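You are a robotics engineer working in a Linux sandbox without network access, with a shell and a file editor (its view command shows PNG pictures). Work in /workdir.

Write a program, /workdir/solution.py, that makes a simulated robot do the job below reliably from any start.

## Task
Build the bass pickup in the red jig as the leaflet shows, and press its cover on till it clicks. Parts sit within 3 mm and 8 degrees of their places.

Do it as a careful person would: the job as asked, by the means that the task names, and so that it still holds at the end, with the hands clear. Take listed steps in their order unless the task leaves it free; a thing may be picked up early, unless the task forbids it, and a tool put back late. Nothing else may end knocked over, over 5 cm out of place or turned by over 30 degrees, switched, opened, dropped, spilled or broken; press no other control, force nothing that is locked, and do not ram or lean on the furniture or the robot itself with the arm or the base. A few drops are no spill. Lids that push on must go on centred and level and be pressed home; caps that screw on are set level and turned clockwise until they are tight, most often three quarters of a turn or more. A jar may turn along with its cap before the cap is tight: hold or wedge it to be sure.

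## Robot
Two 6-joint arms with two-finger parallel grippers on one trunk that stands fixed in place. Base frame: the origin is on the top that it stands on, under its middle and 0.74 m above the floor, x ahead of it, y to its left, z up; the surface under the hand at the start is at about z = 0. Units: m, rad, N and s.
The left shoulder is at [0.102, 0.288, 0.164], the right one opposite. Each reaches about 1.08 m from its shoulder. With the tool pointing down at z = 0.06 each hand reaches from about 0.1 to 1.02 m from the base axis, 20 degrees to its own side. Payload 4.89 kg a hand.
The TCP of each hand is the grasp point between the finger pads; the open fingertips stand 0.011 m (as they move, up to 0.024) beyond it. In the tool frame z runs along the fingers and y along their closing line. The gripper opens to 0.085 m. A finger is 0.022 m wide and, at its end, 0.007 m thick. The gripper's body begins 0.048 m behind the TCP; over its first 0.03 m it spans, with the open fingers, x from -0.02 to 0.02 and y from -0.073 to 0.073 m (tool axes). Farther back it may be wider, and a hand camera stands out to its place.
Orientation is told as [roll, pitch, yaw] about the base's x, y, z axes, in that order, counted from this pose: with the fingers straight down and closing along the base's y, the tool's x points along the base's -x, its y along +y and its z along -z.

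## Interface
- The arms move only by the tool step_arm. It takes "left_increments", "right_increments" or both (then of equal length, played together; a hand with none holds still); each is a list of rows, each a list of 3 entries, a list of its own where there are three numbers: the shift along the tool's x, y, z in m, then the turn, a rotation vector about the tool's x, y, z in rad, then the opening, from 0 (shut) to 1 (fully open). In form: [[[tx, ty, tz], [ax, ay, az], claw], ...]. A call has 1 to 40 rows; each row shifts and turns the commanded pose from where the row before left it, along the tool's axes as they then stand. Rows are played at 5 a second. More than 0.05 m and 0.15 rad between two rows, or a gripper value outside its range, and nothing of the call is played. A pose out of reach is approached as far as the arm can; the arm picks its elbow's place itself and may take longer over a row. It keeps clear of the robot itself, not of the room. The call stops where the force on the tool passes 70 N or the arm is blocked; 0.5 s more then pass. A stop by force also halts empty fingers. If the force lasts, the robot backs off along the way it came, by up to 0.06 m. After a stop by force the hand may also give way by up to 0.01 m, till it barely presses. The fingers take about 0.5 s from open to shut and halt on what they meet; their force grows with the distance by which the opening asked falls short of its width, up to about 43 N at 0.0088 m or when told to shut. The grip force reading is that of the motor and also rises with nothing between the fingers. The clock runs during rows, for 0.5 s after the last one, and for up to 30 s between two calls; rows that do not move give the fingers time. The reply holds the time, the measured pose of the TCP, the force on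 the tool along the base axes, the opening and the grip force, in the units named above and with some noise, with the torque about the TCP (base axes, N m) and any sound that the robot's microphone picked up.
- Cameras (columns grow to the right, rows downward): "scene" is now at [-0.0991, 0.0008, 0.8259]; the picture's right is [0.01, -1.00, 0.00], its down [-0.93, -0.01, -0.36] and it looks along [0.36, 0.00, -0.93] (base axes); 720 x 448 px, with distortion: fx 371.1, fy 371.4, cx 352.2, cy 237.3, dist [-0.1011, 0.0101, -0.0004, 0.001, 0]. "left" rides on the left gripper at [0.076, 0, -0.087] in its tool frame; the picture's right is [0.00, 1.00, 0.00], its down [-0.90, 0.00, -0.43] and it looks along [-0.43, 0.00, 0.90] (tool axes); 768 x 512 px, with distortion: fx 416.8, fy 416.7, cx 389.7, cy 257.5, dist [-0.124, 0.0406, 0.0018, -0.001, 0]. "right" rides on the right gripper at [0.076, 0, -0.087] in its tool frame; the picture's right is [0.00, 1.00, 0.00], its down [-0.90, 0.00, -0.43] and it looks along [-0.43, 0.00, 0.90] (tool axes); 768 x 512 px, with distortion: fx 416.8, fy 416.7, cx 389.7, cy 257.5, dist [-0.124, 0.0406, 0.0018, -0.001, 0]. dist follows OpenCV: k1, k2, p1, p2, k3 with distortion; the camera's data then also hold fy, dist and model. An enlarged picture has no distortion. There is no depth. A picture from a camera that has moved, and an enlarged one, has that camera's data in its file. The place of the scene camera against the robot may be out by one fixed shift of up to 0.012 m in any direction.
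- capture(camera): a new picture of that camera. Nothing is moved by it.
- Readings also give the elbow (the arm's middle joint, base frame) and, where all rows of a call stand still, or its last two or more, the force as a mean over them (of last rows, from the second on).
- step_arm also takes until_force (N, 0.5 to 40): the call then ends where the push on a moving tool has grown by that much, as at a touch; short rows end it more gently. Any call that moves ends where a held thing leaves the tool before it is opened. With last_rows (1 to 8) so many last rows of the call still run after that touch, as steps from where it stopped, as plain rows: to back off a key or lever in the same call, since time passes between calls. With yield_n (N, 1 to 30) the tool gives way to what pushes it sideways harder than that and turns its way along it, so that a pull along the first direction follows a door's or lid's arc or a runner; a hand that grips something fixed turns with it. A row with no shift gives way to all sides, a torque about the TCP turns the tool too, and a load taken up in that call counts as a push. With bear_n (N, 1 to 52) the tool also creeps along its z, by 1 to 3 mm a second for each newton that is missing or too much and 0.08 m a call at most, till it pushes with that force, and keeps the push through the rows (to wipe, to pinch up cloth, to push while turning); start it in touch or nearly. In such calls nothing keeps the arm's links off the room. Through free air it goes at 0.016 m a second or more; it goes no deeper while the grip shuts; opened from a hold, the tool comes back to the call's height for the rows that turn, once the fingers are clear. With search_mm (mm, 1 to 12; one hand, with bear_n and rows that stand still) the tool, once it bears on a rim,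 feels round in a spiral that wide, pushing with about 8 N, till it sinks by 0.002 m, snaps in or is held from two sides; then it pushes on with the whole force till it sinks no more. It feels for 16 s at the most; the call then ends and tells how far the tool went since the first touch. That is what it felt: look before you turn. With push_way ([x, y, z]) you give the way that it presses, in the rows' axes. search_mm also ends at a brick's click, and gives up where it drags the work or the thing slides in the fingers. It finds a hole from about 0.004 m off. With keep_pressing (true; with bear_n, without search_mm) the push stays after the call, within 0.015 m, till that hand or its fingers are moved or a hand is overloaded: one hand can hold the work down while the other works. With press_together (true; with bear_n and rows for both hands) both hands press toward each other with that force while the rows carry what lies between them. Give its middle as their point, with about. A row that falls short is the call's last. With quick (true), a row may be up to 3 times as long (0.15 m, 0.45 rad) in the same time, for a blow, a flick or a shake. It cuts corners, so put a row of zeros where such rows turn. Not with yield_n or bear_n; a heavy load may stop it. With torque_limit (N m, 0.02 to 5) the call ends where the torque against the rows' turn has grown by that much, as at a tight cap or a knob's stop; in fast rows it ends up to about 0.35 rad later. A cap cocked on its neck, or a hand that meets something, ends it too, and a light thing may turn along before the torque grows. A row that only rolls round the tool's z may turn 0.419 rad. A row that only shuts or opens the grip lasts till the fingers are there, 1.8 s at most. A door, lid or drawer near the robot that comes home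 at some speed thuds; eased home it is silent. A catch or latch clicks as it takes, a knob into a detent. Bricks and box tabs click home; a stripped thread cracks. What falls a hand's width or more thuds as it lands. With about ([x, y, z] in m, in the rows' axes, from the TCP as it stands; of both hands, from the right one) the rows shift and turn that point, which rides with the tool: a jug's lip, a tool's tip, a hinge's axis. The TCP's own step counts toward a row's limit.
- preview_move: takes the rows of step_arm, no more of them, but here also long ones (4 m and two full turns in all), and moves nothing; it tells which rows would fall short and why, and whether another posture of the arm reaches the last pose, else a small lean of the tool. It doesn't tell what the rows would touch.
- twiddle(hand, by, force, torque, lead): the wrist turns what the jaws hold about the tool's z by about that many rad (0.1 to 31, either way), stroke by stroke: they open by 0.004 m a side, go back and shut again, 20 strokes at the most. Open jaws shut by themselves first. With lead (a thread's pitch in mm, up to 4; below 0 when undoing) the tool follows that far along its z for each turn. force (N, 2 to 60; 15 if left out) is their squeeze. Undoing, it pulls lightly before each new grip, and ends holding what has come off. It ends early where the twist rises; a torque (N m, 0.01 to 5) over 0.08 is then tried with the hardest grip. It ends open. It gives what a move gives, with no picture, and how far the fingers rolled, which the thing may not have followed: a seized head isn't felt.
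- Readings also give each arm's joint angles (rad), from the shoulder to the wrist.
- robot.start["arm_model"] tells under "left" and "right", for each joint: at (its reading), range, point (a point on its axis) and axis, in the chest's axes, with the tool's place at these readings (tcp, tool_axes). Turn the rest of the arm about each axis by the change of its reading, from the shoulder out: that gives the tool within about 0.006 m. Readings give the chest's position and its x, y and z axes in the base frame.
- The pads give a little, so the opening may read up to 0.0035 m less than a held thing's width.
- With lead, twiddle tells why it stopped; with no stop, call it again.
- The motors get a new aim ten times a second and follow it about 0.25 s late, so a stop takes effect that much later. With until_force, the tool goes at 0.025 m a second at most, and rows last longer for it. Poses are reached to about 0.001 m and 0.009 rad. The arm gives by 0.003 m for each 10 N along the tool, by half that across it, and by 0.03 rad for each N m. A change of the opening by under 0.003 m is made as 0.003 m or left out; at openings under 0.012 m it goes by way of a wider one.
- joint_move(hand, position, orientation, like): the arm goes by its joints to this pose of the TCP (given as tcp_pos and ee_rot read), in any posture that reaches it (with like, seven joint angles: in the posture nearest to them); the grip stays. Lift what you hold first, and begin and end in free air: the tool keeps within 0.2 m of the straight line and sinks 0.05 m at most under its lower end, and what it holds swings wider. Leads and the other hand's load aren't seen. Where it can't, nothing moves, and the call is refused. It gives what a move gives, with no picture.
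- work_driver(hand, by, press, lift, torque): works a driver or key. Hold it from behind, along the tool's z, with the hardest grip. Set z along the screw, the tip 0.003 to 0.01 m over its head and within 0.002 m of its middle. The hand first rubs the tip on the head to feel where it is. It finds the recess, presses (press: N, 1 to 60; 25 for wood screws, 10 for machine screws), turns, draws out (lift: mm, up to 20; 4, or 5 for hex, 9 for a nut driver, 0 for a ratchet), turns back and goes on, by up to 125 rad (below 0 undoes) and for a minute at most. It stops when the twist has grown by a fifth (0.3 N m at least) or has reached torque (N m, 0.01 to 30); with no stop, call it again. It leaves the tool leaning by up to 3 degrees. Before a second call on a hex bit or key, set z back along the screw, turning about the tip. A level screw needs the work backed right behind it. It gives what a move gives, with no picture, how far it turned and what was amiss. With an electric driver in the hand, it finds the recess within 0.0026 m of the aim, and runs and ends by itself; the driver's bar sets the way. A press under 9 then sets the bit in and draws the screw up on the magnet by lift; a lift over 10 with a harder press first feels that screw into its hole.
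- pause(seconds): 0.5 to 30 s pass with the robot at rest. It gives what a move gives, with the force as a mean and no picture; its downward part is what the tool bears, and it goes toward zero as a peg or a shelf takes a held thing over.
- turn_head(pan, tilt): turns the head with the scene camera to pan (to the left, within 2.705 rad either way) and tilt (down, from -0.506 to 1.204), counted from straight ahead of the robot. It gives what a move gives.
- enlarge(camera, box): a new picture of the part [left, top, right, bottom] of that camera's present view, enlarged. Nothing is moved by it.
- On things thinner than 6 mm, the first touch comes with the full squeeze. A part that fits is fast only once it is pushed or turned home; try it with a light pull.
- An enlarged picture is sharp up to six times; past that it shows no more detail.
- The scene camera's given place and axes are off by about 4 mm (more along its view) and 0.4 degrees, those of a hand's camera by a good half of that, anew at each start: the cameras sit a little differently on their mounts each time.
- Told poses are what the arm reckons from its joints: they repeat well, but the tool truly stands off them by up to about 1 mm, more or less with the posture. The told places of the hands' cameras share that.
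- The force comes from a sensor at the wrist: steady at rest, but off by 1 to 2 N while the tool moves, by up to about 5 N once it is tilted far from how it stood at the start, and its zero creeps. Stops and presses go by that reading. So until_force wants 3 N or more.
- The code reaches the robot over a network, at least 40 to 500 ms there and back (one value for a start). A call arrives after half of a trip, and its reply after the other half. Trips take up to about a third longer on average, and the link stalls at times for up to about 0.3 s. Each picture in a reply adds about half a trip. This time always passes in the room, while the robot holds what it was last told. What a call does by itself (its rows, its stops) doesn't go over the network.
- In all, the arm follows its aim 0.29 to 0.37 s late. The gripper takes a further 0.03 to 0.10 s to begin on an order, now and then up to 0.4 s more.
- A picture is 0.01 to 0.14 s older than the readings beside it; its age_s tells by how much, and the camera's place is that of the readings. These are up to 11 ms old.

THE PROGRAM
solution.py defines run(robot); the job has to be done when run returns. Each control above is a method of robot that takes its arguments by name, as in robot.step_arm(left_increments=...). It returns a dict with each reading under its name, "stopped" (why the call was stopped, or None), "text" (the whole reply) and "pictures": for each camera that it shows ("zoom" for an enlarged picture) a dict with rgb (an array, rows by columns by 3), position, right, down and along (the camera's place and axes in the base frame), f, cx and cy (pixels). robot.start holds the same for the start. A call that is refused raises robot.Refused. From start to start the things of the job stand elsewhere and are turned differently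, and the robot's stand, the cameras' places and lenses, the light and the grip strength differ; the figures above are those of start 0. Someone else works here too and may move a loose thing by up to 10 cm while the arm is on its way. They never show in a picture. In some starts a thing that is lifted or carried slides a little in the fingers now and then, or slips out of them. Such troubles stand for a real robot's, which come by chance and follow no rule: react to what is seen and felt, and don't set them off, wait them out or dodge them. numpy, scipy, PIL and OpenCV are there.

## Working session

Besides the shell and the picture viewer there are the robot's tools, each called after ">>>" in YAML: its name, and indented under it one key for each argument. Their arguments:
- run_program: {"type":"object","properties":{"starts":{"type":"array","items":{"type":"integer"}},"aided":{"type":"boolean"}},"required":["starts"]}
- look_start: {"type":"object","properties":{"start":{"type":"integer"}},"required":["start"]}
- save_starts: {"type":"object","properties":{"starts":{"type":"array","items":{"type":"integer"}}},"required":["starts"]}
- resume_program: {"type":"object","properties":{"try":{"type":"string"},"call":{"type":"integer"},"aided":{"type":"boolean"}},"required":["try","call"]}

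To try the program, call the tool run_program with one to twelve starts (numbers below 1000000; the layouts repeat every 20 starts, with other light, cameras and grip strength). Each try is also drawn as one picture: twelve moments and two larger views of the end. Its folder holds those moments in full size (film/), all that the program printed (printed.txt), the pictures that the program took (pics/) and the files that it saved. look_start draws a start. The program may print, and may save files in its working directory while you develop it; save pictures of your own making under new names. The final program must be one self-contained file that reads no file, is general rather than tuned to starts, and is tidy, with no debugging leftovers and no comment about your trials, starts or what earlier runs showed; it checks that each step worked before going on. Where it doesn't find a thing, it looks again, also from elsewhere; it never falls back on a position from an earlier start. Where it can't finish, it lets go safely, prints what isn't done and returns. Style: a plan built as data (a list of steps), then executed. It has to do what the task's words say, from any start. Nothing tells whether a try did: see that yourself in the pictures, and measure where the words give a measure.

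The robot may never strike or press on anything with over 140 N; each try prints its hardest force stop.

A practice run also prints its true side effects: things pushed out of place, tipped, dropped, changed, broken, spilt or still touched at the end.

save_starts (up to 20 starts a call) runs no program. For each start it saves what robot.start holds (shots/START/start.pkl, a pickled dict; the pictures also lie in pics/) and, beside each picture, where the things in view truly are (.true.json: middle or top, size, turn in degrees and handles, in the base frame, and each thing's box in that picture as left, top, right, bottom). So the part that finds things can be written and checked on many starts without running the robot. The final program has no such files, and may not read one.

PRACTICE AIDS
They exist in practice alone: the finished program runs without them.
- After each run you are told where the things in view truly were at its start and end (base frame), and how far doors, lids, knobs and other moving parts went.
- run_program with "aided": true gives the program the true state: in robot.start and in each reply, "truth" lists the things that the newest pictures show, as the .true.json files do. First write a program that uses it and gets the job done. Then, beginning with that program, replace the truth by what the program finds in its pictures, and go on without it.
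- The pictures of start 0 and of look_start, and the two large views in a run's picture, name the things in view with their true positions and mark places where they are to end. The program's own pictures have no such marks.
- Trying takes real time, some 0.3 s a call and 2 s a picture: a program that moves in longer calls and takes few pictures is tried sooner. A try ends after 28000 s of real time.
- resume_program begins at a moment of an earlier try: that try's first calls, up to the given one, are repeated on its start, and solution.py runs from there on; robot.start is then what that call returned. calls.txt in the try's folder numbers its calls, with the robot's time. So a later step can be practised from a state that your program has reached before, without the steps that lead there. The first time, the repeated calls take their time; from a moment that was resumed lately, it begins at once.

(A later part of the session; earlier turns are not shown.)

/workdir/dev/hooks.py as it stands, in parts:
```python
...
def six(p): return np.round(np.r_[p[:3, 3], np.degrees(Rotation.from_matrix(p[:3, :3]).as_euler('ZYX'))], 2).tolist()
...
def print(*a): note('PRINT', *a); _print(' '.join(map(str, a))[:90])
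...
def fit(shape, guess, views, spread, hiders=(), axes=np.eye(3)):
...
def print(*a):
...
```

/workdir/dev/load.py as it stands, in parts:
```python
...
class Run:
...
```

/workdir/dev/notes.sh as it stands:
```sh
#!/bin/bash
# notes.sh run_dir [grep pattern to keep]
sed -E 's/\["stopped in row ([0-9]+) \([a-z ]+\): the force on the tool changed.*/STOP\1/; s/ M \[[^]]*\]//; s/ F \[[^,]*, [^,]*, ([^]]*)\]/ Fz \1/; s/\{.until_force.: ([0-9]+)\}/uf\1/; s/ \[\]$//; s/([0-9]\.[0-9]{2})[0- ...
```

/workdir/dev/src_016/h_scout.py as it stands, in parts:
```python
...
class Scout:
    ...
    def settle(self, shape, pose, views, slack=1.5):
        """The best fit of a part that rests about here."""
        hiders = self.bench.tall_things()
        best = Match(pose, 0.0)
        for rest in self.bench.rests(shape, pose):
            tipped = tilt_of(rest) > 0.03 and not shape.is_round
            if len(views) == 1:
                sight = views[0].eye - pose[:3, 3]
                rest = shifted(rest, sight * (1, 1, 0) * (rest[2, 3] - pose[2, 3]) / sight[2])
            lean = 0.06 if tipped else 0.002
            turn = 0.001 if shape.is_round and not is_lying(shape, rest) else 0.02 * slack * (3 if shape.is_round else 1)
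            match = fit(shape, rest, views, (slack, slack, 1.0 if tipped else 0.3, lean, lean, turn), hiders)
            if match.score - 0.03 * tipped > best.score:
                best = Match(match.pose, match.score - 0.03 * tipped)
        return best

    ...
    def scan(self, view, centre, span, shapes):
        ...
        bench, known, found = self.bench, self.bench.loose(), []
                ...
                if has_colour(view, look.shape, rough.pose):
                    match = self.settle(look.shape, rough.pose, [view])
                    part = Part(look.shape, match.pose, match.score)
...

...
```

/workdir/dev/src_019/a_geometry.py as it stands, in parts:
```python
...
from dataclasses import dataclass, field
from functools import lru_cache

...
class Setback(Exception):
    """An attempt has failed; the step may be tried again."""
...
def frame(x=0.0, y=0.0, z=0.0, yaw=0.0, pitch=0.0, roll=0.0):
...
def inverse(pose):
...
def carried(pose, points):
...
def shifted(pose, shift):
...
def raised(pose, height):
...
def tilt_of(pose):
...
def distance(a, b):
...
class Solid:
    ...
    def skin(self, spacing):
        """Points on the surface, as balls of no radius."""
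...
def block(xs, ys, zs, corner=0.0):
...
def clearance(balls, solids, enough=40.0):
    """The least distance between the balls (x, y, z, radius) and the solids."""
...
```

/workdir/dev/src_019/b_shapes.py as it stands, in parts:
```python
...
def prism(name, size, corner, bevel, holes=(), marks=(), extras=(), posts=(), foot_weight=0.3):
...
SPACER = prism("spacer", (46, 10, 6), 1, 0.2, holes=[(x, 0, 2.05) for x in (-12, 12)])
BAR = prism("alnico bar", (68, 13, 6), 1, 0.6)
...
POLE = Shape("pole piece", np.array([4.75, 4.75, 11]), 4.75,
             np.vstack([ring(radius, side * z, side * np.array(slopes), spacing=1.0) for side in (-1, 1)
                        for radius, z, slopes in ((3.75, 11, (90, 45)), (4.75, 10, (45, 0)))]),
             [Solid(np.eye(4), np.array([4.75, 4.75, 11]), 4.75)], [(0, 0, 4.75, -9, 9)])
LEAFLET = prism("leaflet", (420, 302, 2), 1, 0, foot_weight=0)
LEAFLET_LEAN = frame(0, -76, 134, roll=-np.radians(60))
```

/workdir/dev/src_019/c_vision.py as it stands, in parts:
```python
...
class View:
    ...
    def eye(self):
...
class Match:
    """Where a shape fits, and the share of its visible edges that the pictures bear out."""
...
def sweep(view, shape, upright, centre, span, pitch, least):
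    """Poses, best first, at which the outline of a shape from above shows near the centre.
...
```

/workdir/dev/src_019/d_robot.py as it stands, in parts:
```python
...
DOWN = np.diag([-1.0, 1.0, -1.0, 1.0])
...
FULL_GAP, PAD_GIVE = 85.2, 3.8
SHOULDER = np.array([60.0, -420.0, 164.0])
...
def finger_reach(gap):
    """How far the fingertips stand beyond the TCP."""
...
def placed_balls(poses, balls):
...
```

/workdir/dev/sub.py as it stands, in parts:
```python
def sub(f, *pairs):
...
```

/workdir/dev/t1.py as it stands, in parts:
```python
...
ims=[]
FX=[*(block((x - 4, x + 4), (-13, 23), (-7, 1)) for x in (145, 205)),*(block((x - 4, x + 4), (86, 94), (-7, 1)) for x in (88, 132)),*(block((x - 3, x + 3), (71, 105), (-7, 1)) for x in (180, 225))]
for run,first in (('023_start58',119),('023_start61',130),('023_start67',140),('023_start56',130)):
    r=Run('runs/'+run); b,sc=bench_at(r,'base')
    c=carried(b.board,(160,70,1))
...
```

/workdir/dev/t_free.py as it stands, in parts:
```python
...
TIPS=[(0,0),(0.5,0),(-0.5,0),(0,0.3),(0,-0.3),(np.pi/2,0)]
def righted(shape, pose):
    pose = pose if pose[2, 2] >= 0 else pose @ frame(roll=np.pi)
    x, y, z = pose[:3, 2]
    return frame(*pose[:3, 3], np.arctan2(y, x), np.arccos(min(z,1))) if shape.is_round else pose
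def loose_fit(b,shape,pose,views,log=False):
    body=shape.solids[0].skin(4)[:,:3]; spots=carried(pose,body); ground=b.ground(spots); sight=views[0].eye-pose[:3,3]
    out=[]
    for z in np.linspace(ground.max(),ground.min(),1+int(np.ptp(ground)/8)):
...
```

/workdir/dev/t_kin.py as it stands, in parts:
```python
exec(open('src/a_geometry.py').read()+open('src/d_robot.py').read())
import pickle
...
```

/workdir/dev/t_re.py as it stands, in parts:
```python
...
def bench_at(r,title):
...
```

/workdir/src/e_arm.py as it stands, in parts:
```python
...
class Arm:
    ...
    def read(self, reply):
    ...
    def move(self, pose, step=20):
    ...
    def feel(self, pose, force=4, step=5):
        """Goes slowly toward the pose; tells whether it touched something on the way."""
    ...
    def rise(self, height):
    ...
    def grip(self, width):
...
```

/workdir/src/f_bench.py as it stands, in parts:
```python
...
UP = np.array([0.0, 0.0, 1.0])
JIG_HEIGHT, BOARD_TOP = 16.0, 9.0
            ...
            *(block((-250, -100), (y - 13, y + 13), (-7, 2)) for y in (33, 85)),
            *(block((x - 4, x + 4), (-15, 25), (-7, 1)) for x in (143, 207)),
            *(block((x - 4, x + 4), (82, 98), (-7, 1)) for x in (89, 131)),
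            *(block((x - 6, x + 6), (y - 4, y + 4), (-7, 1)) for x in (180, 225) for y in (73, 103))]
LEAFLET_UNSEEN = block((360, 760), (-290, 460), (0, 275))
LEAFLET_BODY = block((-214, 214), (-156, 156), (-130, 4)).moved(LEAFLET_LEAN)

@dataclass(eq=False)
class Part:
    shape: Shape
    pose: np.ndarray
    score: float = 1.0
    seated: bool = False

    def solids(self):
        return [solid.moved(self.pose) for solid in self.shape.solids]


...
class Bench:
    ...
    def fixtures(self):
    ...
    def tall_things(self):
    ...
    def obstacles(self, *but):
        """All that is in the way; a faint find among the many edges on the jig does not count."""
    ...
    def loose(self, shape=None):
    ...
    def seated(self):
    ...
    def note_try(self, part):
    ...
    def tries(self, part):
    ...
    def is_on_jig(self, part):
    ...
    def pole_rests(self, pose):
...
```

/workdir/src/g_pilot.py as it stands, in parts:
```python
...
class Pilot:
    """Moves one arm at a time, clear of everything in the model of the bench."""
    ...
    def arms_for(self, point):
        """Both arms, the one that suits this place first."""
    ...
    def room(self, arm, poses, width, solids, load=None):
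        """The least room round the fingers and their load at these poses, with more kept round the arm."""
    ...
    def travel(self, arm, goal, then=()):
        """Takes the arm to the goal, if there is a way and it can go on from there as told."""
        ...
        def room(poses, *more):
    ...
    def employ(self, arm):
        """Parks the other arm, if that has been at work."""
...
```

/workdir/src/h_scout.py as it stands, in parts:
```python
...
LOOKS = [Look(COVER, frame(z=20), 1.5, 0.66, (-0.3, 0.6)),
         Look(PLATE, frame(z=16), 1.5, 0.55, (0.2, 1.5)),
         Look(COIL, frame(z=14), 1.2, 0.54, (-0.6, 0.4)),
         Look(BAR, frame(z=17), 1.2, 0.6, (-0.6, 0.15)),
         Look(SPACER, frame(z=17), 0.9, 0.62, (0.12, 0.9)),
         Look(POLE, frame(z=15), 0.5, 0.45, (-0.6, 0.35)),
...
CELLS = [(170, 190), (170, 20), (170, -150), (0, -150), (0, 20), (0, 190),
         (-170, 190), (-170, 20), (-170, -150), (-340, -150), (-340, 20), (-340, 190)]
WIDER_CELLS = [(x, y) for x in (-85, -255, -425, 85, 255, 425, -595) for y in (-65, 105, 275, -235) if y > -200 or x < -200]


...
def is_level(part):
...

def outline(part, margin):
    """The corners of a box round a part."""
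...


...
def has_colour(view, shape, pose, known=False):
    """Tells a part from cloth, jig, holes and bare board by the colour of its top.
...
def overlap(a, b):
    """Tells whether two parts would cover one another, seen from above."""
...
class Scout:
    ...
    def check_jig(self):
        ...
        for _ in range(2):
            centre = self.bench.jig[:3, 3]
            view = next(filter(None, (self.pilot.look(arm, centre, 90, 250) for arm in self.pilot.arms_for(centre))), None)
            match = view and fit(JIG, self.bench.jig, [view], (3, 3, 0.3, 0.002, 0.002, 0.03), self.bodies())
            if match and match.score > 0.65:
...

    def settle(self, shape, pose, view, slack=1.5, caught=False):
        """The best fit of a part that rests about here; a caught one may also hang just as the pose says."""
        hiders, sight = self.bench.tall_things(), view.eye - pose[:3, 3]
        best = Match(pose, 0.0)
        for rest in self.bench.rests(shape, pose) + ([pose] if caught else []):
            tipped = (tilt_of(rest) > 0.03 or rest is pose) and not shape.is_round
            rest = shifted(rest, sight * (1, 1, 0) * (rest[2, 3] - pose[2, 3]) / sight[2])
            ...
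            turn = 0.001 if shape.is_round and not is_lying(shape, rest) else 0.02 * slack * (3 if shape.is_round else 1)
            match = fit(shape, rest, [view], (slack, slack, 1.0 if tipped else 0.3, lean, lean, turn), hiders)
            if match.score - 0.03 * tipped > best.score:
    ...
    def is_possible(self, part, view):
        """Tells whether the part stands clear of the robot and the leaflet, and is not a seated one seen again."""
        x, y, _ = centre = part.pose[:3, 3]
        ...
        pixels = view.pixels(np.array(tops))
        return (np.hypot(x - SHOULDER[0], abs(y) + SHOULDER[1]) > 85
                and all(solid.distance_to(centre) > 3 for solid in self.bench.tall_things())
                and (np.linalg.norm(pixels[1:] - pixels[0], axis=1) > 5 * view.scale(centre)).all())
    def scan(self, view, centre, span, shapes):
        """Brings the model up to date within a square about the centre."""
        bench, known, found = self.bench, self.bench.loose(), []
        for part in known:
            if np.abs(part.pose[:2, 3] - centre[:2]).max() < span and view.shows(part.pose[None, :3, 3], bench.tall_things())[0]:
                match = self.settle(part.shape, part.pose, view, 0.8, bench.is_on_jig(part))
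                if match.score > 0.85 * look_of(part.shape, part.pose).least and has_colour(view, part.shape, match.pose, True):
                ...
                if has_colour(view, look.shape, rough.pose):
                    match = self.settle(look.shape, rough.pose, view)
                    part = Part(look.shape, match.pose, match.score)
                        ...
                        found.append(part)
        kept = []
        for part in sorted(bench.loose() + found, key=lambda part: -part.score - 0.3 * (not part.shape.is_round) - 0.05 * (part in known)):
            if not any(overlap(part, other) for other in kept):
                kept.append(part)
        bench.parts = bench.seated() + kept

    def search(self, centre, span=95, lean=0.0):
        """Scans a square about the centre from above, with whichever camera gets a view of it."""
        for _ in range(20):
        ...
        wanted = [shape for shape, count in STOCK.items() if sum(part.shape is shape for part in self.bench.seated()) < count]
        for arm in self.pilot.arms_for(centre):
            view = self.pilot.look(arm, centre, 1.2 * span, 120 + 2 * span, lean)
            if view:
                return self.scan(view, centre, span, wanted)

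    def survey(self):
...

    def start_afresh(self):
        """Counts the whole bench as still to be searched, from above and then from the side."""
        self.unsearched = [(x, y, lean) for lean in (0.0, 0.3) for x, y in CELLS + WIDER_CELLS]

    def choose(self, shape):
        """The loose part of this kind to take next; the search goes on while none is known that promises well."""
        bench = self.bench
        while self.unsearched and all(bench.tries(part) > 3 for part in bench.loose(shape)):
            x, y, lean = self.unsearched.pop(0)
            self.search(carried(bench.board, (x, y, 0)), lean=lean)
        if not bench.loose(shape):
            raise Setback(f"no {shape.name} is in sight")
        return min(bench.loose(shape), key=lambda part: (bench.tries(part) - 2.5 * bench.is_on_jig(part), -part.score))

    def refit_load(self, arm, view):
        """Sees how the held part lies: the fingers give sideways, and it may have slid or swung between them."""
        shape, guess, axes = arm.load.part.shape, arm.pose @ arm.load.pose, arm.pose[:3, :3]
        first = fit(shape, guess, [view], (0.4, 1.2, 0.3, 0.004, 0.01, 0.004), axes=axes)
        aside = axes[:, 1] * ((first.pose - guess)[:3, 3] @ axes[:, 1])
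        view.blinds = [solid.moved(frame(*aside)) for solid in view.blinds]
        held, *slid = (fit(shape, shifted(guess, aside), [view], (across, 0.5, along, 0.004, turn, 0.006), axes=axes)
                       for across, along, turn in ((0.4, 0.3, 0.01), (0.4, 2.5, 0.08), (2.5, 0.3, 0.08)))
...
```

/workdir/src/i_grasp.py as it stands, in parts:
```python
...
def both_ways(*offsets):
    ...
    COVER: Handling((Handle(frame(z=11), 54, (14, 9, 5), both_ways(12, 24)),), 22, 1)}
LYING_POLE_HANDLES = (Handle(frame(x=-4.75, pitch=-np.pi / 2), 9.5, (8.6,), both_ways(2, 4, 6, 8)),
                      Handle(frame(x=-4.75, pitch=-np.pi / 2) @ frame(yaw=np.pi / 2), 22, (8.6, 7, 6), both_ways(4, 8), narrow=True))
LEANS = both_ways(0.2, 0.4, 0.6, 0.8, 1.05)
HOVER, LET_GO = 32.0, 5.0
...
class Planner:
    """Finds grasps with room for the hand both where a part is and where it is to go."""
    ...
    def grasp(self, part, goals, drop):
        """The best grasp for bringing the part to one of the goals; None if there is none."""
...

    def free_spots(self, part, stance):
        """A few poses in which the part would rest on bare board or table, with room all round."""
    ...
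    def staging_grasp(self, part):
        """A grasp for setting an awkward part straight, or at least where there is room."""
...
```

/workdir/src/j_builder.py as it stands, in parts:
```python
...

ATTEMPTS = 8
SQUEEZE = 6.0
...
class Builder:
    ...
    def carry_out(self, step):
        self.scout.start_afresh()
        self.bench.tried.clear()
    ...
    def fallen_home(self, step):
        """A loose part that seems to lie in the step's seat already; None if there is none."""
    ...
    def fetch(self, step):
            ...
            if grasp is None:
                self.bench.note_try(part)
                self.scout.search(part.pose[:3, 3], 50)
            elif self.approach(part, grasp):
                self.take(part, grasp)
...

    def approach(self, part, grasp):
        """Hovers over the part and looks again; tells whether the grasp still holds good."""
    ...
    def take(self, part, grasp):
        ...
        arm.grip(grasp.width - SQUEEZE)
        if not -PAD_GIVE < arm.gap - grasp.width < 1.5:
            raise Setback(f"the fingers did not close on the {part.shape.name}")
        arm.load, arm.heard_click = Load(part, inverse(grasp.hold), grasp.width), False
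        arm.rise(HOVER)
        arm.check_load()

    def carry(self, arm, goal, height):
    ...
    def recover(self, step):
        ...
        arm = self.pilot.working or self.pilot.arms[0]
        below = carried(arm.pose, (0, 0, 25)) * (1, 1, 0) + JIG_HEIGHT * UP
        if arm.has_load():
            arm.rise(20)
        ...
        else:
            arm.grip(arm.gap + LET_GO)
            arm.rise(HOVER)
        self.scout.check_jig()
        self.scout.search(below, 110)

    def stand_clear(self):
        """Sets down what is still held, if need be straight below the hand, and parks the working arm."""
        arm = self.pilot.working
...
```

View /workdir/dev/m.png

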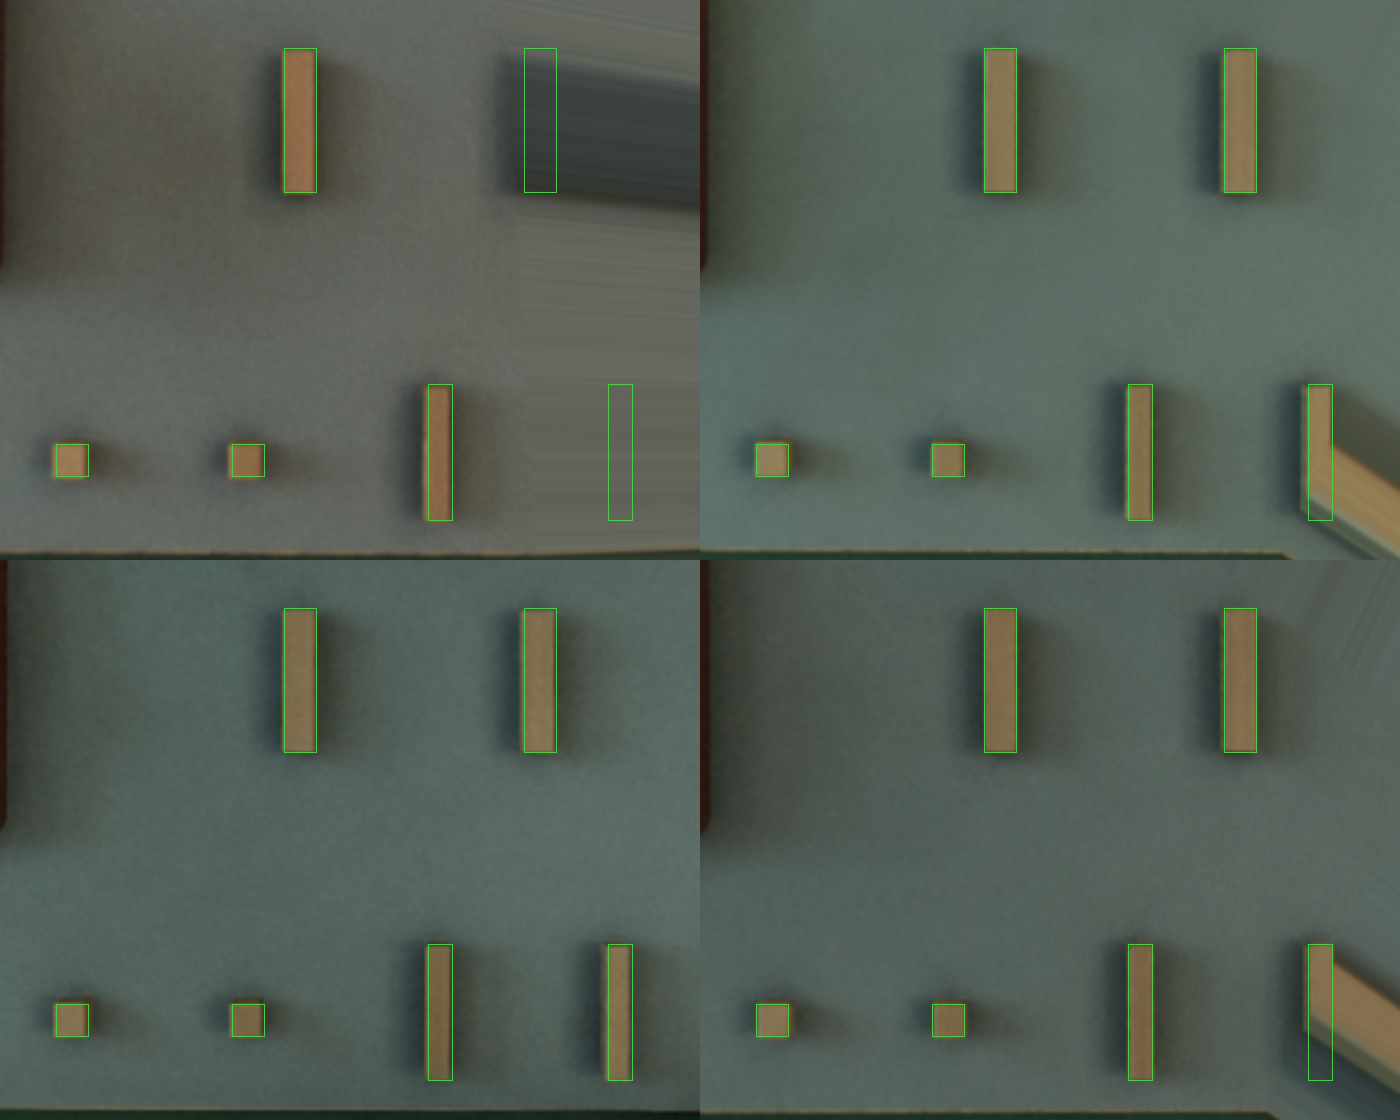

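```bash
cd /workdir; export OMP_NUM_THREADS=1 OPENBLAS_NUM_THREADS=1; cp -r src dev/src_023; PYTHONPATH=dev python3 - <<'E'
from sub import sub
sub('src/f_bench.py',
("""            *(block((x - 4, x + 4), (-15, 25), (-7, 1)) for x in (143, 207)),
            *(block((x - 4, x + 4), (82, 98), (-7, 1)) for x in (89, 131)),
            *(block((x - 6, x + 6), (y - 4, y + 4), (-7, 1)) for x in (180, 225) for y in (73, 103))]""",
"""            *(block((x - 4, x + 4), (-13, 23), (-7, 1)) for x in (145, 205)),
            *(block((x - 4, x + 4), (86, 94), (-7, 1)) for x in (88, 132)),
            *(block((x - 3, x + 3), (71, 105), (-7, 1)) for x in (180, 225))]"""),
("(-156, 156), (-130, 4))","(-156, 156), (-130, 2))"),
("""class Part:
    shape: Shape
    pose: np.ndarray
    score: float = 1.0
""","""class Part:
    \"\"\"A part, and how well it showed. A studied one has been seen from several sides where it lies.\"\"\"
    shape: Shape
    pose: np.ndarray
    score: float = 1.0
    studied: bool = False
"""))
sub('src/b_shapes.py',
("LEAFLET = prism(","ON_EDGE = {shape: prism(shape.name, 2 * shape.half[[0, 2, 1]], 0.5, 0.4) for shape in (SPACER, BAR)}\nLEAFLET = prism("))
sub('src/h_scout.py',
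("""WIDER_CELLS = [(x, y) for x in (-85, -255, -425, 85, 255, 425, -595) for y in (-65, 105, 275, -235) if y > -200 or x < -200]
""","""WIDER_CELLS = [(x, y) for x in (-85, -255, -425, 85, 255, 425) for y in (-65, 105, 275, -235) if y > -200 or x < -200]
TIPS = [frame(roll=roll, pitch=pitch) for roll, pitch in ((0, 0), (0.5, 0), (-0.5, 0), (0, 0.3), (0, -0.3))]
"""),
("""def outline(part, margin):""",'''def righted(shape, pose):
    """The same pose of a part, told so that its top is uppermost."""
    pose = pose if pose[2, 2] >= 0 else pose @ frame(roll=np.pi)
    return frame(*pose[:3, 3], np.arctan2(pose[1, 2], pose[0, 2]), tilt_of(pose)) if shape.is_round else pose


def outline(part, margin):'''),
("""    def settle(self, shape, pose, view, slack=1.5, caught=False):""","""    def settle(self, shape, pose, views, slack=1.5, caught=False):"""),
("self.bench.tall_things(), view.eye - pose[:3, 3]","self.bench.tall_things(), views[0].eye - pose[:3, 3]"),
("tipped = (tilt_of(rest) > 0.03 or rest is pose) and not shape.is_round","tipped = rest is pose or tilt_of(rest) > 0.03 and not shape.is_round"),
("match = fit(shape, rest, [view], (slack","match = fit(shape, rest, views, (slack"),
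('''        """Tells whether the part stands clear of the robot and the leaflet, and is not a seated one seen again."""''',
 '''        """Tells whether the part is at hand, clear of the robot and the leaflet, and not a seated one seen again."""'''),
("        return (np.hypot(x - SHOULDER[0], abs(y) + SHOULDER[1]) > 85\n","        return (distance(part.pose, self.bench.board) < 560 and np.hypot(x - SHOULDER[0], abs(y) + SHOULDER[1]) > 85\n"),
("        bench, known, found = self.bench, self.bench.loose(), []\n        for part in known:","        bench, found = self.bench, []\n        for part in bench.loose():"),
("part.pose, view, 0.8, bench.is_on_jig(part))","part.pose, [view], 0.8, part.studied or bench.is_on_jig(part))"),
("self.settle(look.shape, rough.pose, view)","self.settle(look.shape, rough.pose, [view])"),
("""        kept = []
        for part in sorted(bench.loose() + found, key=lambda part: -part.score - 0.3 * (not part.shape.is_round) - 0.05 * (part in known)):
            if not any(overlap(part, other) for other in kept):
                kept.append(part)
        bench.parts = bench.seated() + kept
""","""        self.merge(bench.loose(), found)

    def merge(self, known, found):
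        \"\"\"Makes these the loose parts; of two in one place the larger, or else the clearer one, is kept.\"\"\"
        kept = []
        for part in sorted(known + found, key=lambda part: -part.score - 0.3 * (not part.shape.is_round) - 0.05 * (part in known)):
            if not any(overlap(part, other) for other in kept):
                kept.append(part)
        self.bench.parts = self.bench.seated() + kept

    def view_of(self, centre, radius, reach, lean=0.0, unlike=()):
        \"\"\"A picture of the place by whichever camera gets a view of it; None if neither does.\"\"\"
        views = (self.pilot.look(arm, centre, radius, reach, lean, unlike) for arm in self.pilot.arms_for(centre))
        return next(filter(None, views), None)
"""),
("""            centre = self.bench.jig[:3, 3]
            view = next(filter(None, (self.pilot.look(arm, centre, 90, 250) for arm in self.pilot.arms_for(centre))), None)
""","""            view = self.view_of(self.bench.jig[:3, 3], 90, 250)
"""),
('''        """Scans a square about the centre from above, with whichever camera gets a view of it."""''','''        """Scans a square about the centre for the kinds of part that are still needed."""'''),
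("""        for arm in self.pilot.arms_for(centre):
            view = self.pilot.look(arm, centre, 1.2 * span, 120 + 2 * span, lean)
            if view:
                return self.scan(view, centre, span, wanted)
""",'''        view = self.view_of(centre, 1.2 * span, 120 + 2 * span, lean)
        if view:
            self.scan(view, centre, span, wanted)

    def fit_anyhow(self, shape, pose, views):
        """The pose that best fits a thing that may be tipped any way, and lie high or low, where it shows from above."""
        body, sight = carried(pose, shape.solids[0].skin(4)[:, :3]), views[0].eye - pose[:3, 3]
        ground, hiders = self.bench.ground(body), self.bench.tall_things()
        rises = np.linspace(ground.max(), ground.min(), 1 + int(np.ptp(ground) / 8)) + 1 - body[:, 2].min()
        matches = [Match(shifted(pose, rise * sight / sight[2]) @ tip, 0.0) for rise in rises for tip in TIPS]
        for spread, count in (((2.5, 2.5, 4, 0.15, 0.1, 0.06), 3), ((1.5, 1.5, 1.5, 0.08, 0.08, 0.03), 1)):
            matches = sorted((fit(shape, match.pose, views, spread, hiders, match.pose[:3, :3]) for match in matches),
                             key=lambda match: -match.score)[:count]
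        return matches[0].pose

    def askew_parts(self, shape, views, centre, span):
        """The parts of this kind that the views show about the centre, however they lie."""
        models = [(shape, np.eye(4))] + ([(ON_EDGE[shape], frame(roll=np.pi / 2))] if shape in ON_EDGE else [])
        for look, (model, turn) in itertools.product((look for look in LOOKS if look.shape is shape), models):
            roughs = sweep(views[0], model, look.stance, centre * (1, 1, 0), span, look.pitch, 0.4 * look.least)
            for rough in roughs[:16 if shape.is_round else 6]:
                pose = righted(model, self.fit_anyhow(model, rough.pose, views))
                match = self.settle(model, pose, views, 0.8, True)
                part = Part(shape, righted(shape, match.pose @ turn), match.score, studied=True)
                if (match.score > look.least and sum(has_colour(view, shape, part.pose) for view in views) > 1
                        and self.is_possible(part, views[0]) and clearance(part.solids()[0].skin(3), self.bench.fixtures()) > -2.5):
                    yield part

    def study(self, shape, centre, span=95):
        """Looks at a place from three sides, which shows a part even if it is caught on something."""
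        views = []
        for lean in (0.0, 0.45, 0.45):
            views += filter(None, [self.view_of(centre, span + shape.half.max(), 170 + span, lean, views)])
        found = list(self.askew_parts(shape, views, centre, span)) if views else []
        self.merge([part for part in self.bench.loose() if part.shape is not shape or not any(overlap(part, new) for new in found)], found)
'''),
('''        """Counts the whole bench as still to be searched, from above and then from the side."""
        self.unsearched = [(x, y, lean) for lean in (0.0, 0.3) for x, y in CELLS + WIDER_CELLS]
''','''        """Counts the whole bench as still to be searched: from above, from the side, and from several sides."""
        self.unsearched = [(x, y, lean) for lean in (0.0, 0.3, None) for x, y in CELLS + (WIDER_CELLS if lean is not None else [])]
'''),
('''        """The loose part of this kind to take next; the search goes on while none is known that promises well."""
        bench = self.bench
        while self.unsearched and all(bench.tries(part) > 3 for part in bench.loose(shape)):
            x, y, lean = self.unsearched.pop(0)
            self.search(carried(bench.board, (x, y, 0)), lean=lean)
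        if not bench.loose(shape):
            raise Setback(f"no {shape.name} is in sight")
        return min(bench.loose(shape), key=lambda part: (bench.tries(part) - 2.5 * bench.is_on_jig(part), -part.score))
''','''        """The loose part of this kind to take next; the search goes on while none is known that promises well."""
        bench = self.bench
        while True:
            part = min(bench.loose(shape), key=lambda part: (bench.tries(part) - 2.5 * bench.is_on_jig(part), -part.score), default=None)
            if self.unsearched and (part is None or bench.tries(part) > 3):
                x, y, lean = self.unsearched.pop(0)
                centre = carried(bench.board, (x, y, 0))
                self.study(shape, centre) if lean is None else self.search(centre, lean=lean)
            elif part is None:
                raise Setback(f"no {shape.name} is in sight")
            elif not part.studied and (bench.tries(part) or bench.is_on_jig(part) or not (shape.is_round or is_level(part))):
                part.studied = True
                self.study(shape, part.pose[:3, 3], 20)
            else:
                return part
'''))
sub('src/i_grasp.py',("22, (8.6, 7, 6), both_ways(4, 8), narrow=True))","22, (8.6, 7, 6), both_ways(4, 8, 10), narrow=True))"),
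("9.5, (8.6,), both_ways(2, 4, 6, 8))","9.5, (8.6, 6.5), both_ways(2, 4, 6, 8, 12))"))
sub('src/j_builder.py',("ATTEMPTS = 8","ATTEMPTS = 12"),
("""        if not -PAD_GIVE < arm.gap - grasp.width < 1.5:
""","""        if not -PAD_GIVE < arm.gap - grasp.width < 1.5:
            arm.grip(max(grasp.opening, arm.gap + LET_GO))
"""),
("        self.bench.note_try(part)\n        if not arm.move(raised(tool, 20), 8)","        self.bench.note_try(part)\n        part.studied = False\n        if not arm.move(raised(tool, 20), 8)"),
("""        below = carried(arm.pose, (0, 0, 25)) * (1, 1, 0) + JIG_HEIGHT * UP
""","""        below, lost = carried(arm.pose, (0, 0, 25)) * (1, 1, 0) + JIG_HEIGHT * UP, None
"""),
("""        else:
            arm.grip(arm.gap + LET_GO)
            arm.rise(HOVER)
""","""        else:
            arm.rise(HOVER)
"""),
("""        self.scout.search(below, 110)
""","""        self.scout.search(below, 110)
        if lost and not self.fallen_home(step):
            self.scout.study(step.shape, below, 70)
"""))
E
grep -n "Part(" src/*.py dev/*.py | grep -v "^dev/t_\|solution"; cat dev/mkresume.py
```

```text
src/e_arm.py:92:        return Part(self.load.part.shape, self.pose @ self.load.pose)
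src/h_scout.py:197:                    part = Part(look.shape, match.pose, match.score)
src/h_scout.py:244:                part = Part(shape, righted(shape, match.pose @ turn), match.score, studied=True)
dev/mkresume.py:20:    b.parts = [Part(sh[p[0]], p[1], p[2], p[3]) for p in _ST['parts']]; b.tried = _ST.get('tried', [])
dev/resume.py:15:    b.parts = [Part(sh[p[0]], p[1], p[2], p[3], p[4]) for p in _ST['parts']]
# mkresume.py run_dir "step title prefix" [n_steps] -> dev/resume.py ; prints the call number to resume from
import pickle,sys,base64
log=pickle.load(open(sys.argv[1]+'/log.pkl','rb'))
title=[t for t in log['states'] if t.startswith(sys.argv[2])][0]; st=log['states'][title]
n=int(sys.argv[3]) if len(sys.argv)>3 else 99
open('/workdir/dev/resume.py','w').write(f'''
import base64
_ST = pickle.loads(base64.b64decode({base64.b64encode(st)!r}))
_prep = Builder.prepare
_PLAN = make_plan(); _first = [s.title for s in _PLAN].index({title!r})
def make_plan(): return _PLAN[_first:_first + {n}]
_init = Builder.__init__
def _i(self, robot):
    robot.start = dict(robot.pause(seconds=0.5), pictures={{k: dict(a[4], rgb=np.zeros((512, 768, 3))) for k, a in zip(('left', 'right'), _ST['arms'])}})
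    _init(self, robot)
Builder.__init__ = _i
def _prepare(s):
    b = s.bench; sh = {{x.name: x for x in STOCK}}
    b.jig, b.board, b.leaflet = _ST['jig'], _ST['board'], _ST['leaflet']
    b.parts = [Part(sh[p[0]], p[1], p[2], p[3]) for p in _ST['parts']]; b.tried = _ST.get('tried', [])
    s.fitted = {{next(x for x in _PLAN if x.title == t): b.parts[i] for t, i in _ST['fitted']}}
    for a, (off, err, aim, width, _) in zip(s.pilot.arms, _ST['arms']):
        a.shift_origin(off); a.lens_error = err; a.aim = aim; a.width = width
        if a.name == _ST['working']: s.pilot.working = a
Builder.prepare = _prepare
''')
print(title,'call',pickle.loads(st)['n'])
```

```bash
cd /workdir; export OMP_NUM_THREADS=1 OPENBLAS_NUM_THREADS=1; PYTHONPATH=dev python3 - <<'E'
from sub import sub
sub('src/f_bench.py',("    studied: bool = False\n    seated: bool = False\n","    seated: bool = False\n    studied: bool = False\n"))
sub('src/a_geometry.py',("from functools import lru_cache","from functools import lru_cache, partial"))
sub('src/h_scout.py',
('''    def start_afresh(self):''','''    def start_afresh(self, shape):'''),
('''        self.unsearched = [(x, y, lean) for lean in (0.0, 0.3, None) for x, y in CELLS + (WIDER_CELLS if lean is not None else [])]
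''','''        cells = carried(self.bench.board, [(x, y, 0) for x, y in CELLS + WIDER_CELLS])
        self.unsearched = [partial(self.search, cell, lean=lean) for lean in (0.0, 0.3) for cell in cells]
        self.unsearched += [partial(self.study, shape, cell) for cell in cells[:len(CELLS)]]
'''),
('''                x, y, lean = self.unsearched.pop(0)
                centre = carried(bench.board, (x, y, 0))
                self.study(shape, centre) if lean is None else self.search(centre, lean=lean)
''','''                self.unsearched.pop(0)()
'''))
s=open('src/j_builder.py').read().replace('start_afresh()','start_afresh(step.shape)'); open('src/j_builder.py','w').write(s)
E
cat dev/t_plan.py
```

```text
exec(open('dev/load.py').read())
from multiprocessing import Pool
import types
def fake(b):
    p=Pilot.__new__(Pilot); p.bench=b; p.working=None
    p.arms=[types.SimpleNamespace(name=n,side=s,pose=frame(400,520*s,320)@DOWN,is_barred_from=lambda p:False) for n,s in (('left',1),('right',-1))]
    return p
def job(d):
    cv2.setNumThreads(1); r=Run(d); b=Bench(r.log['jig'],r.log['jig'],r.log['leaflet']); pilot=fake(b); sc=Scout(pilot); pl=Planner(pilot)
    cache=d+'/parts.pkl'
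    if not os.path.exists(cache):
        for c,i in r.log['cells']: sc.scan(r.view(i),c,95,list(STOCK))
        pickle.dump([(p.shape.name,p.pose,p.score) for p in b.parts],open(cache,'wb'))
    b.parts=[Part(SHN[n],p,s) for n,p,s in pickle.load(open(cache,'rb'))]
    plate=b.jig@frame(z=7-RECESS+1.25); o=d[-2:]+':'; t0=time.time()
    seats=[(PLATE,plate)]+[(SPACER,plate@frame(x,0,4.25,np.pi/2)) for x in (-40,40)]+[(BAR,plate@frame(z=4.25))]+[(COIL,plate@frame(0,y,13.25)) for y in (12,-12)]+[(POLE,plate@frame(x,y,12.25)) for y in (12,-12) for x in POLE_XS]+[(COVER,plate@frame(z=12.25))]
    for sh,seat in seats:
        if not b.loose(sh): o+=' [no %s]'%sh.name[:4]; b.parts.append(Part(sh,seat,1,True)); continue
        part=min(b.loose(sh),key=lambda p:(not is_level(p),-p.score))
        for k in range(4):
            g=pl.grasp(part,alike(sh,seat),HANDLING[sh].drop) if is_level(part) else None; tag=''
            if g is None: g=pl.staging_grasp(part); tag='S'
            if g is None: o+=f' [FAIL {sh.name} {six(part.pose).round()}]'; break
            T=part.pose@g.hold; h=pl.release_height(g.arm,part,g.goal@g.hold,g.width,HANDLING[sh].drop)
            tl=np.degrees(tilt_of(T)); off=np.linalg.norm(carried(g.hold,(0,0,finger_reach(g.width)))[:2])
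            if tag or tl>2 or off>2 or g.opening-g.width<8 or d[-2:]=='21': o+=f' {sh.name[:4]}{tag}({g.arm.name[0]} w{g.width:.0f}+{g.opening-g.width:.0f} t{tl:.0f} o{off:.0f} h{h})'
            part.pose=b.rests(sh,g.goal)[0] if tag else g.goal
            if not tag: break
        part.pose=seat; part.seated=True
    return o+' %.0fs'%(time.time()-t0)
if __name__=='__main__':
    with Pool(2) as p: print('\n'.join(p.map(job,[d for d in SURVEYS if len(sys.argv)<2 or d[-2:] in sys.argv[1:]],1)))
```

```bash
cd /workdir; export OMP_NUM_THREADS=1 OPENBLAS_NUM_THREADS=1; cat > dev/t_lie.py <<'E'
exec(open('/workdir/dev/t_re.py').read())
from multiprocessing import Pool
def fake(b):
    p=Pilot.__new__(Pilot); p.bench=b; p.working=None
    p.arms=[types.SimpleNamespace(name=n,side=s,pose=frame(400,520*s,320)@DOWN,is_barred_from=lambda p:False) for n,s in (('left',1),('right',-1))]
    return p
R=Run('runs/023_start61')
def sample(b,rng):
    while True:
        x,y,_=carried(b.board,(rng.uniform(-280,80),rng.uniform(-150,160),0)); p=frame(x,y,0,rng.uniform(0,np.pi),np.pi/2)
        r=b.pole_rests(p)
        if not r: continue
        p=r[0]; body=POLE.solids[0].skin(2); obs=b.obstacles()
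        def ok(q): return clearance(placed_balls(raised(q,0.3)[None],body),obs)>0
        if not ok(p): continue
        if rng.random()<0.6:
            way=p[:3,1]*rng.choice((-1,1))
            for _ in range(60):
                r=b.pole_rests(shifted(p,way)) or [shifted(p,way)]
                if r[0][2,3]>p[2,3]+0.5 or not ok(r[0]): break
                p=r[0]
        return p
def job(seed):
    b,sc=bench_at(R,'pole piece 4 into the rear'); b.parts=b.seated(); pl=Planner(fake(b)); t=time.time()
    part=Part(POLE,sample(b,np.random.default_rng(seed)) if seed>=0 else frame(466.4,20,4.75,np.pi/2,np.pi/2)); b.parts.append(part)
    g=pl.staging_grasp(part); d=None
    if g is None and hasattr(pl,'nudge'): d=pl.nudge(part)
    return seed,g is not None,six(inverse(b.board)@part.pose)[:3].round(),np.degrees(np.arctan2(*(inverse(b.board)@part.pose)[1::-1,2])).round()%180,d and d[2].round(),round(time.time()-t,1)
if __name__=='__main__':
    seeds=[int(a) for a in sys.argv[1:]] or range(-1,240)
    with Pool(2) as p: out=p.map(job,seeds,4)
    print(sum(o[1] for o in out),len(out))
    for o in out:
        if not o[1] or o[0]<0: print(*o)
E
time python3 dev/t_lie.py
```

```text
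Still running in the background as job /tmp/bash_jobs.1000/c1bb4b85bb05 (pid 7966).
multiprocessing/pool.py:48: UserWarning: Gimbal lock detected. Setting third angle to zero since it is not possible to uniquely determine all angles.
  return list(map(*args))
multiprocessing/pool.py:48: UserWarning: Gimbal lock detected. Setting third angle to zero since it is not possible to uniquely determine all angles.
  return list(map(*args))
```

```bash
cat /tmp/bash_jobs.1000/c1bb4b85bb05/stdout | column -c 200
```

```text
bash: column: command not found
```

```bash
cat /tmp/bash_jobs.1000/c1bb4b85bb05/stdout | sed 's/False//; s/None//' | paste - - -
```

```text
232 241	-1 True [ -20. -137.  -11.] 0.0  4.6	31  [  47. -132.  -11.] 31.0  5.4
46  [  46. -126.  -11.] 139.0  5.3	92  [ -63. -125.  -11.] 153.0  5.9	117  [ 19. -53.  -2.] 19.0  7.2
160  [-79.   1.  -2.] 119.0  7.3	175  [-77.  13.  -2.] 103.0  8.0	199  [-186. -125.  -11.] 154.0  7.0
216  [40. 54. -2.] 153.0  6.8	223  [-124. -125.  -11.] 30.0  6.2	
```

```bash
cd /workdir; export OMP_NUM_THREADS=1 OPENBLAS_NUM_THREADS=1; PYTHONPATH=dev python3 - <<'E'
from sub import sub
sub('src/i_grasp.py',
("""    def free_spots(self, part, stance):""",'''    def drags(self, part):
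        """Ways to draw a hemmed-in part along its length: arm, and where its shut fingers begin and end."""
        others, body = self.bench.obstacles(part), part.solids()[0].skin(3)
        along = 20 * part.pose[:3, part.shape.half.argmax()] * (1, 1, 0)
        shift = max(along, -along, key=lambda shift: clearance(body + np.r_[shift + 3 * UP, 0], others))
        crest = frame(*part.pose[:2, 3], body[:, 2].max() + finger_reach(0))
        for offset, arm, yaw in itertools.product((0, 7), self.pilot.arms_for(crest[:3, 3]), np.arange(12) * np.pi / 6):
            tool = crest @ frame(yaw=yaw) @ frame(offset) @ DOWN
            if np.linalg.norm(shift) > 10 and self.pilot.room(arm, [tool, shifted(tool, shift)], 0, others) > 0.3:
                yield arm, tool, shift

    def free_spots(self, part, stance):'''),
("arm, and where its shut fingers begin and end.","arm, the pose of its shut fingers on it, and the shift."))
sub('src/j_builder.py',
("""                self.bench.note_try(part)
                self.scout.search(part.pose[:3, 3], 50)
""","""                self.bench.note_try(part)
                if part.studied and part.score > 0.55:
                    self.draw_out(part)
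                self.scout.search(part.pose[:3, 3], 50)
"""),
("""    def approach(self, part, grasp):""",'''    def draw_out(self, part):
        """Slides a part that leaves no room for the fingers, by a light touch on its top."""
        for arm, tool, shift in itertools.islice(self.planner.drags(part), 4):
            self.pilot.employ(arm)
            arm.grip(0)
            if self.pilot.travel(arm, raised(tool, 24), [tool]):
                if arm.feel(raised(tool, -3), 3, 1.5):
                    arm.move(raised(arm.aim, -1))
                    arm.feel(shifted(arm.aim, shift), 12, 3)
                arm.rise(HOVER)
                part.studied = False
                return

    def approach(self, part, grasp):'''))
E
sed -i "s/if g is None and hasattr(pl,'nudge'): d=pl.nudge(part)/if g is None:\n        ds=list(pl.drags(part)); d=(len(ds),ds and ds[0][2].round())\n        if ds: part.pose=shifted(part.pose,ds[0][2]); d+=(pl.staging_grasp(part) is not None,)/; s/d and d\[2\].round()/d/" dev/t_lie.py; python3 dev/t_lie.py 31 46 92 117 160 175 199 216 223 2>/dev/null; python3 dev/mkresume.py runs/023_start56 "pole piece 2 into the rear" 3;  python3 dev/build.py hooks resume
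```

```text
0 9
31 False [  64. -122.  -11.] 31.0 (14, array([-10.,  17.,   0.]), False) 12.2
46 False [  46. -126.  -11.] 139.0 (0, []) 5.8
92 False [ -45. -134.  -11.] 153.0 (10, array([ 9., 18.,  0.]), False) 12.0
117 False [ -0. -59.  -2.] 19.0 (14, array([  6., -19.,  -0.]), True) 16.5
160 False [-89.  18.  -2.] 119.0 (17, array([-18., -10.,  -0.]), True) 16.5
175 False [-82.  33.  -2.] 103.0 (14, array([-19.,  -5.,  -0.]), True) 17.3
199 False [-168. -134.  -11.] 154.0 (14, array([ 9., 18.,  0.]), False) 13.8
216 False [22. 63. -2.] 153.0 (16, array([ -9., -18.,  -0.]), True) 17.3
223 False [-141. -135.  -11.] 30.0 (6, array([ 10., -17.,  -0.]), False) 12.2
pole piece 2 into the rear coil call 722
1883 lines
```

>>> resume_program:
  try: "023_start56"
  call: 722

```text
start 56: the program ran to its end; ended at 14823 s after 3057 calls; force stops 0; side effects: none; picture: runs/024_start56/film.png
truly, at the start (base frame, m): brass baseplate middle [0.325, 0.215, 0.027], turned -90.0 degrees; maple spacer middle [0.242, 0.265, 0.02], turned -90.0 degrees; maple spacer middle [0.242, 0.22, 0.02], turned -90.0 degrees; alnico bar middle [0.24, 0.15, 0.02], turned -90.0 degrees; wound coil middle [0.415, -0.135, 0.015], turned -90.0 degrees; wound coil middle [0.333, -0.164, 0.015], turned -95.0 degrees; pole piece middle [0.191, -0.046, 0.011], turned 157.0 degrees; pole piece middle [0.209, -0.123, 0.011], turned 10.0 degrees; pole piece middle [0.276, -0.129, 0.02], turned -40.0 degrees; pole piece middle [0.202, -0.216, 0.005], turned -88.0 degrees; pole piece middle [0.118, -0.085, 0.011], turned 158.0 degrees; pole piece middle [0.145, -0.078, 0.011], turned -70.0 degrees; pole piece middle [0.208, -0.176, 0.011], turned 76.0 degrees; pole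 piece middle [0.12, -0.178, 0.011], turned 125.0 degrees; pickup cover middle [0.412, 0.215, 0.02], turned -90.0 degrees; yellow duster middle [0.432, -0.408, 0.022], its own corners [[0.554, -0.389, 0.021], [0.492, -0.414, 0.0], [0.324, -0.392, 0.002], [0.299, -0.414, 0.025]], 20% lying open
truly, at the end (base frame, m): brass baseplate middle [0.331, 0.041, 0.03], turned -90.0 degrees; wound coil middle [0.343, 0.041, 0.035], turned -90.0 degrees; wound coil middle [0.319, 0.042, 0.035], turned -90.0 degrees; pole piece middle [0.031, -0.333, 0.005], turned 49.0 degrees; pickup cover middle [0.412, 0.215, 0.02], turned -90.0 degrees; orange t-shirt middle [0.479, 0.483, 0.037], its own corners (two of the hem, then the upper outer ends) [[0.488, 0.566, 0.002], [0.505, 0.475, 0.002], [0.377, 0.465, 0.001], [0.553, 0.54, 0.001]], the middle of its top edge [0.415, 0.387, 0.002], 17% lying open; yellow duster middle [0.432, -0.408, 0.022], its own corners [[0.554, -0.389, 0.021], [0.492, -0.414, 0.0], [0.324, -0.392, 0.002], [0.299, -0.414, 0.025]], 20% lying open
17 setbacks; Giving up: 12 attempts have failed.
18 setbacks; Not done: pole piece 4 into the rear coil
```

```bash
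cd /workdir; W=170 dev/notes.sh runs/024_start56 | grep -v "  fit\|PREVIEW\|lean\|PRINT" | head -75
```

```text
   1 1372.4 ==== STEP pole piece 2 into the rear coil
   6 1389.2 search [ 273. -150.   14.] (50,)  v0
   8 1398.8 search [ 269. -120.   14.] (50,)  v1
  26 1474.5 search [ 274. -150.   13.] (50,)  v8
  30 1491.2   call uf3 z 0.0421 Fz 7.0 gap 0.0 STOP18
  32 1493.8   call uf12 z 0.0421 Fz 2.9 gap 0.0 STOP3
  36 1498.3 search [ 270. -119.   14.] (50,)  v9
  47 1548.1   call uf3 z 0.0424 Fz 0.4 gap 0.0 STOP19
  49 1550.7   call uf12 z 0.0423 Fz 3.3 gap 0.0 STOP3
  53 1555.3 search [ 270. -119.   14.] (50,)  v13
  57 1569.2   call uf3 z 0.0424 Fz 0.5 gap 0.0 STOP18
  59 1572.9   call uf12 z 0.0422 Fz 1.8 gap 0.0 STOP7
  63 1577.8 search [ 273. -150.   14.] (50,)  v14
  74 1625.3   call uf3 z 0.0424 Fz 1.3 gap 0.0 STOP19
  76 1628.7   call uf12 z 0.0426 Fz 5.7 gap 0.0
  79 1633.0 search [ 274. -149.   14.] (50,)  v18
  89 1676.7   call uf3 z 0.0422 Fz 0.0 gap 0.0 STOP18
  91 1679.7   call uf12 z 0.0422 Fz 3.2 gap 0.0 STOP4
  95 1684.2 search [ 269. -119.   14.] (50,)  v22
 233 1913.2 search [303. -86.  29.] (125,)  v64
 233 1913.2 approach False v64 pole piece [302.64,-85.98,28.97,0.0,0.0,-0.0] 0.49 right w9.5 open21.5 tilt0 hold[0.0,0.0,24.15]
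 240 1925.8 search [ 270. -133.   20.] (125,)  v66
 240 1925.8 approach False v66 pole piece [269.6,-132.84,20.0,-0.0,-0.0,0.0] 0.50 right w9.5 open21.5 tilt0 hold[0.0,0.0,24.15]
 256 1976.1 search [ 269. -135.   20.] (125,)  v71
 256 1976.1 approach False v71 pole piece [268.89,-135.39,20.0,-0.0,0.0,-0.0] 0.51 right w9.5 open21.5 tilt0 hold[0.0,0.0,24.15]
 272 2027.1 search [ 268. -136.   20.] (125,)  v76
 272 2027.1 approach False v76 pole piece [267.7,-135.67,20.0,0.0,0.0,-0.0] 0.56 right w9.5 open21.5 tilt0 hold[0.0,0.0,24.15]
 272 2027.1 fetch SETBACK no pole piece can be taken
 279 2038.0 search [267. -90.  16.] (110,)  v78
 295 2087.3 search [ 268. -134.   20.] (125,)  v83
 295 2087.3 approach False v83 pole piece [267.86,-133.76,20.0,0.0,-0.0,-0.0] 0.48 right w9.5 open21.5 tilt0 hold[0.0,0.0,24.15]
 326 2134.1 search [ 309. -129.   29.] (125,)  v93
 326 2134.1 approach False v93 pole piece [308.91,-129.35,28.99,0.0,-0.0,-0.0] 0.52 right w9.5 open21.5 tilt0 hold[0.0,0.0,24.15]
 479 2543.2   call uf3 z 0.0424 Fz 1.1 gap 0.0 STOP18
 481 2546.7   call uf12 z 0.0424 Fz 2.8 gap 0.0
 485 2551.4 search [ 274. -149.   14.] (50,)  v143
 496 2597.5   call uf3 z 0.0422 Fz 0.7 gap 0.0 STOP19
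 498 2600.3   call uf12 z 0.0421 Fz 2.7 gap 0.0 STOP4
 502 2604.9 search [ 269. -119.   14.] (50,)  v147
 513 2647.7   call uf3 z 0.0424 Fz 0.3 gap 0.0 STOP19
 515 2650.2   call uf12 z 0.0423 Fz 7.1 gap 0.0 STOP3
 519 2654.7 search [ 269. -119.   14.] (50,)  v151
 530 2704.6   call uf3 z 0.042 Fz 0.9 gap 0.0 STOP19
 532 2708.1   call uf12 z 0.0422 Fz 5.6 gap 0.0
 536 2712.8 search [ 274. -149.   14.] (50,)  v155
 546 2755.7 search [ 275. -148.   13.] (50,)  v159
 557 2803.2   call uf3 z 0.0423 Fz 0.8 gap 0.0 STOP18
 559 2806.1   call uf12 z 0.0423 Fz 3.9 gap 0.0 STOP4
 563 2810.6 search [ 269. -119.   14.] (50,)  v163
 567 2824.8   call uf3 z 0.0422 Fz 1.6 gap 0.0 STOP19
 569 2828.6   call uf12 z 0.0421 Fz 1.8 gap 0.0 STOP7
 573 2833.3 search [ 275. -148.   14.] (50,)  v164
 584 2881.6   call uf3 z 0.0423 Fz 1.3 gap 0.0 STOP19
 586 2884.5   call uf12 z 0.0423 Fz 3.4 gap 0.0 STOP5
 590 2889.0 search [ 270. -119.   14.] (50,)  v168
 601 2935.7   call uf3 z 0.0424 Fz 0.6 gap 0.0 STOP19
 603 2938.4   call uf12 z 0.0423 Fz 4.7 gap 0.0 STOP3
 607 2942.9 search [ 270. -119.   14.] (50,)  v172
 618 2990.2   call uf3 z 0.0422 Fz 2.1 gap 0.0 STOP18
 620 2992.8   call uf12 z 0.0423 Fz 3.9 gap 0.0 STOP3
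 624 2997.3 search [ 274. -148.   14.] (50,)  v176
 624 2997.3 fetch SETBACK no pole piece can be taken
 631 3007.3 search [ 319. -148.   16.] (110,)  v178
 643 3062.9   call uf3 z 0.0424 Fz 0.9 gap 0.0 STOP19
 645 3066.3   call uf12 z 0.0421 Fz 4.0 gap 0.0
 648 3070.6 search [ 274. -148.   14.] (50,)  v182
 652 3090.2   call uf3 z 0.0423 Fz 0.9 gap 0.0 STOP19
 654 3092.8   call uf12 z 0.0424 Fz 1.5 gap 0.0 STOP3
 658 3097.3 search [ 269. -119.   14.] (50,)  v183
 669 3152.7   call uf3 z 0.0422 Fz 1.7 gap 0.0 STOP18
 671 3156.2   call uf12 z 0.0422 Fz 6.8 gap 0.0
 674 3160.5 search [ 275. -148.   14.] (50,)  v187
 678 3179.8   call uf3 z 0.0426 Fz 0.8 gap 0.0 STOP19
 680 3182.4   call uf12 z 0.0423 Fz 4.6 gap 0.0 STOP4
 684 3187.0 search [ 269. -119.   14.] (50,)  v188
```

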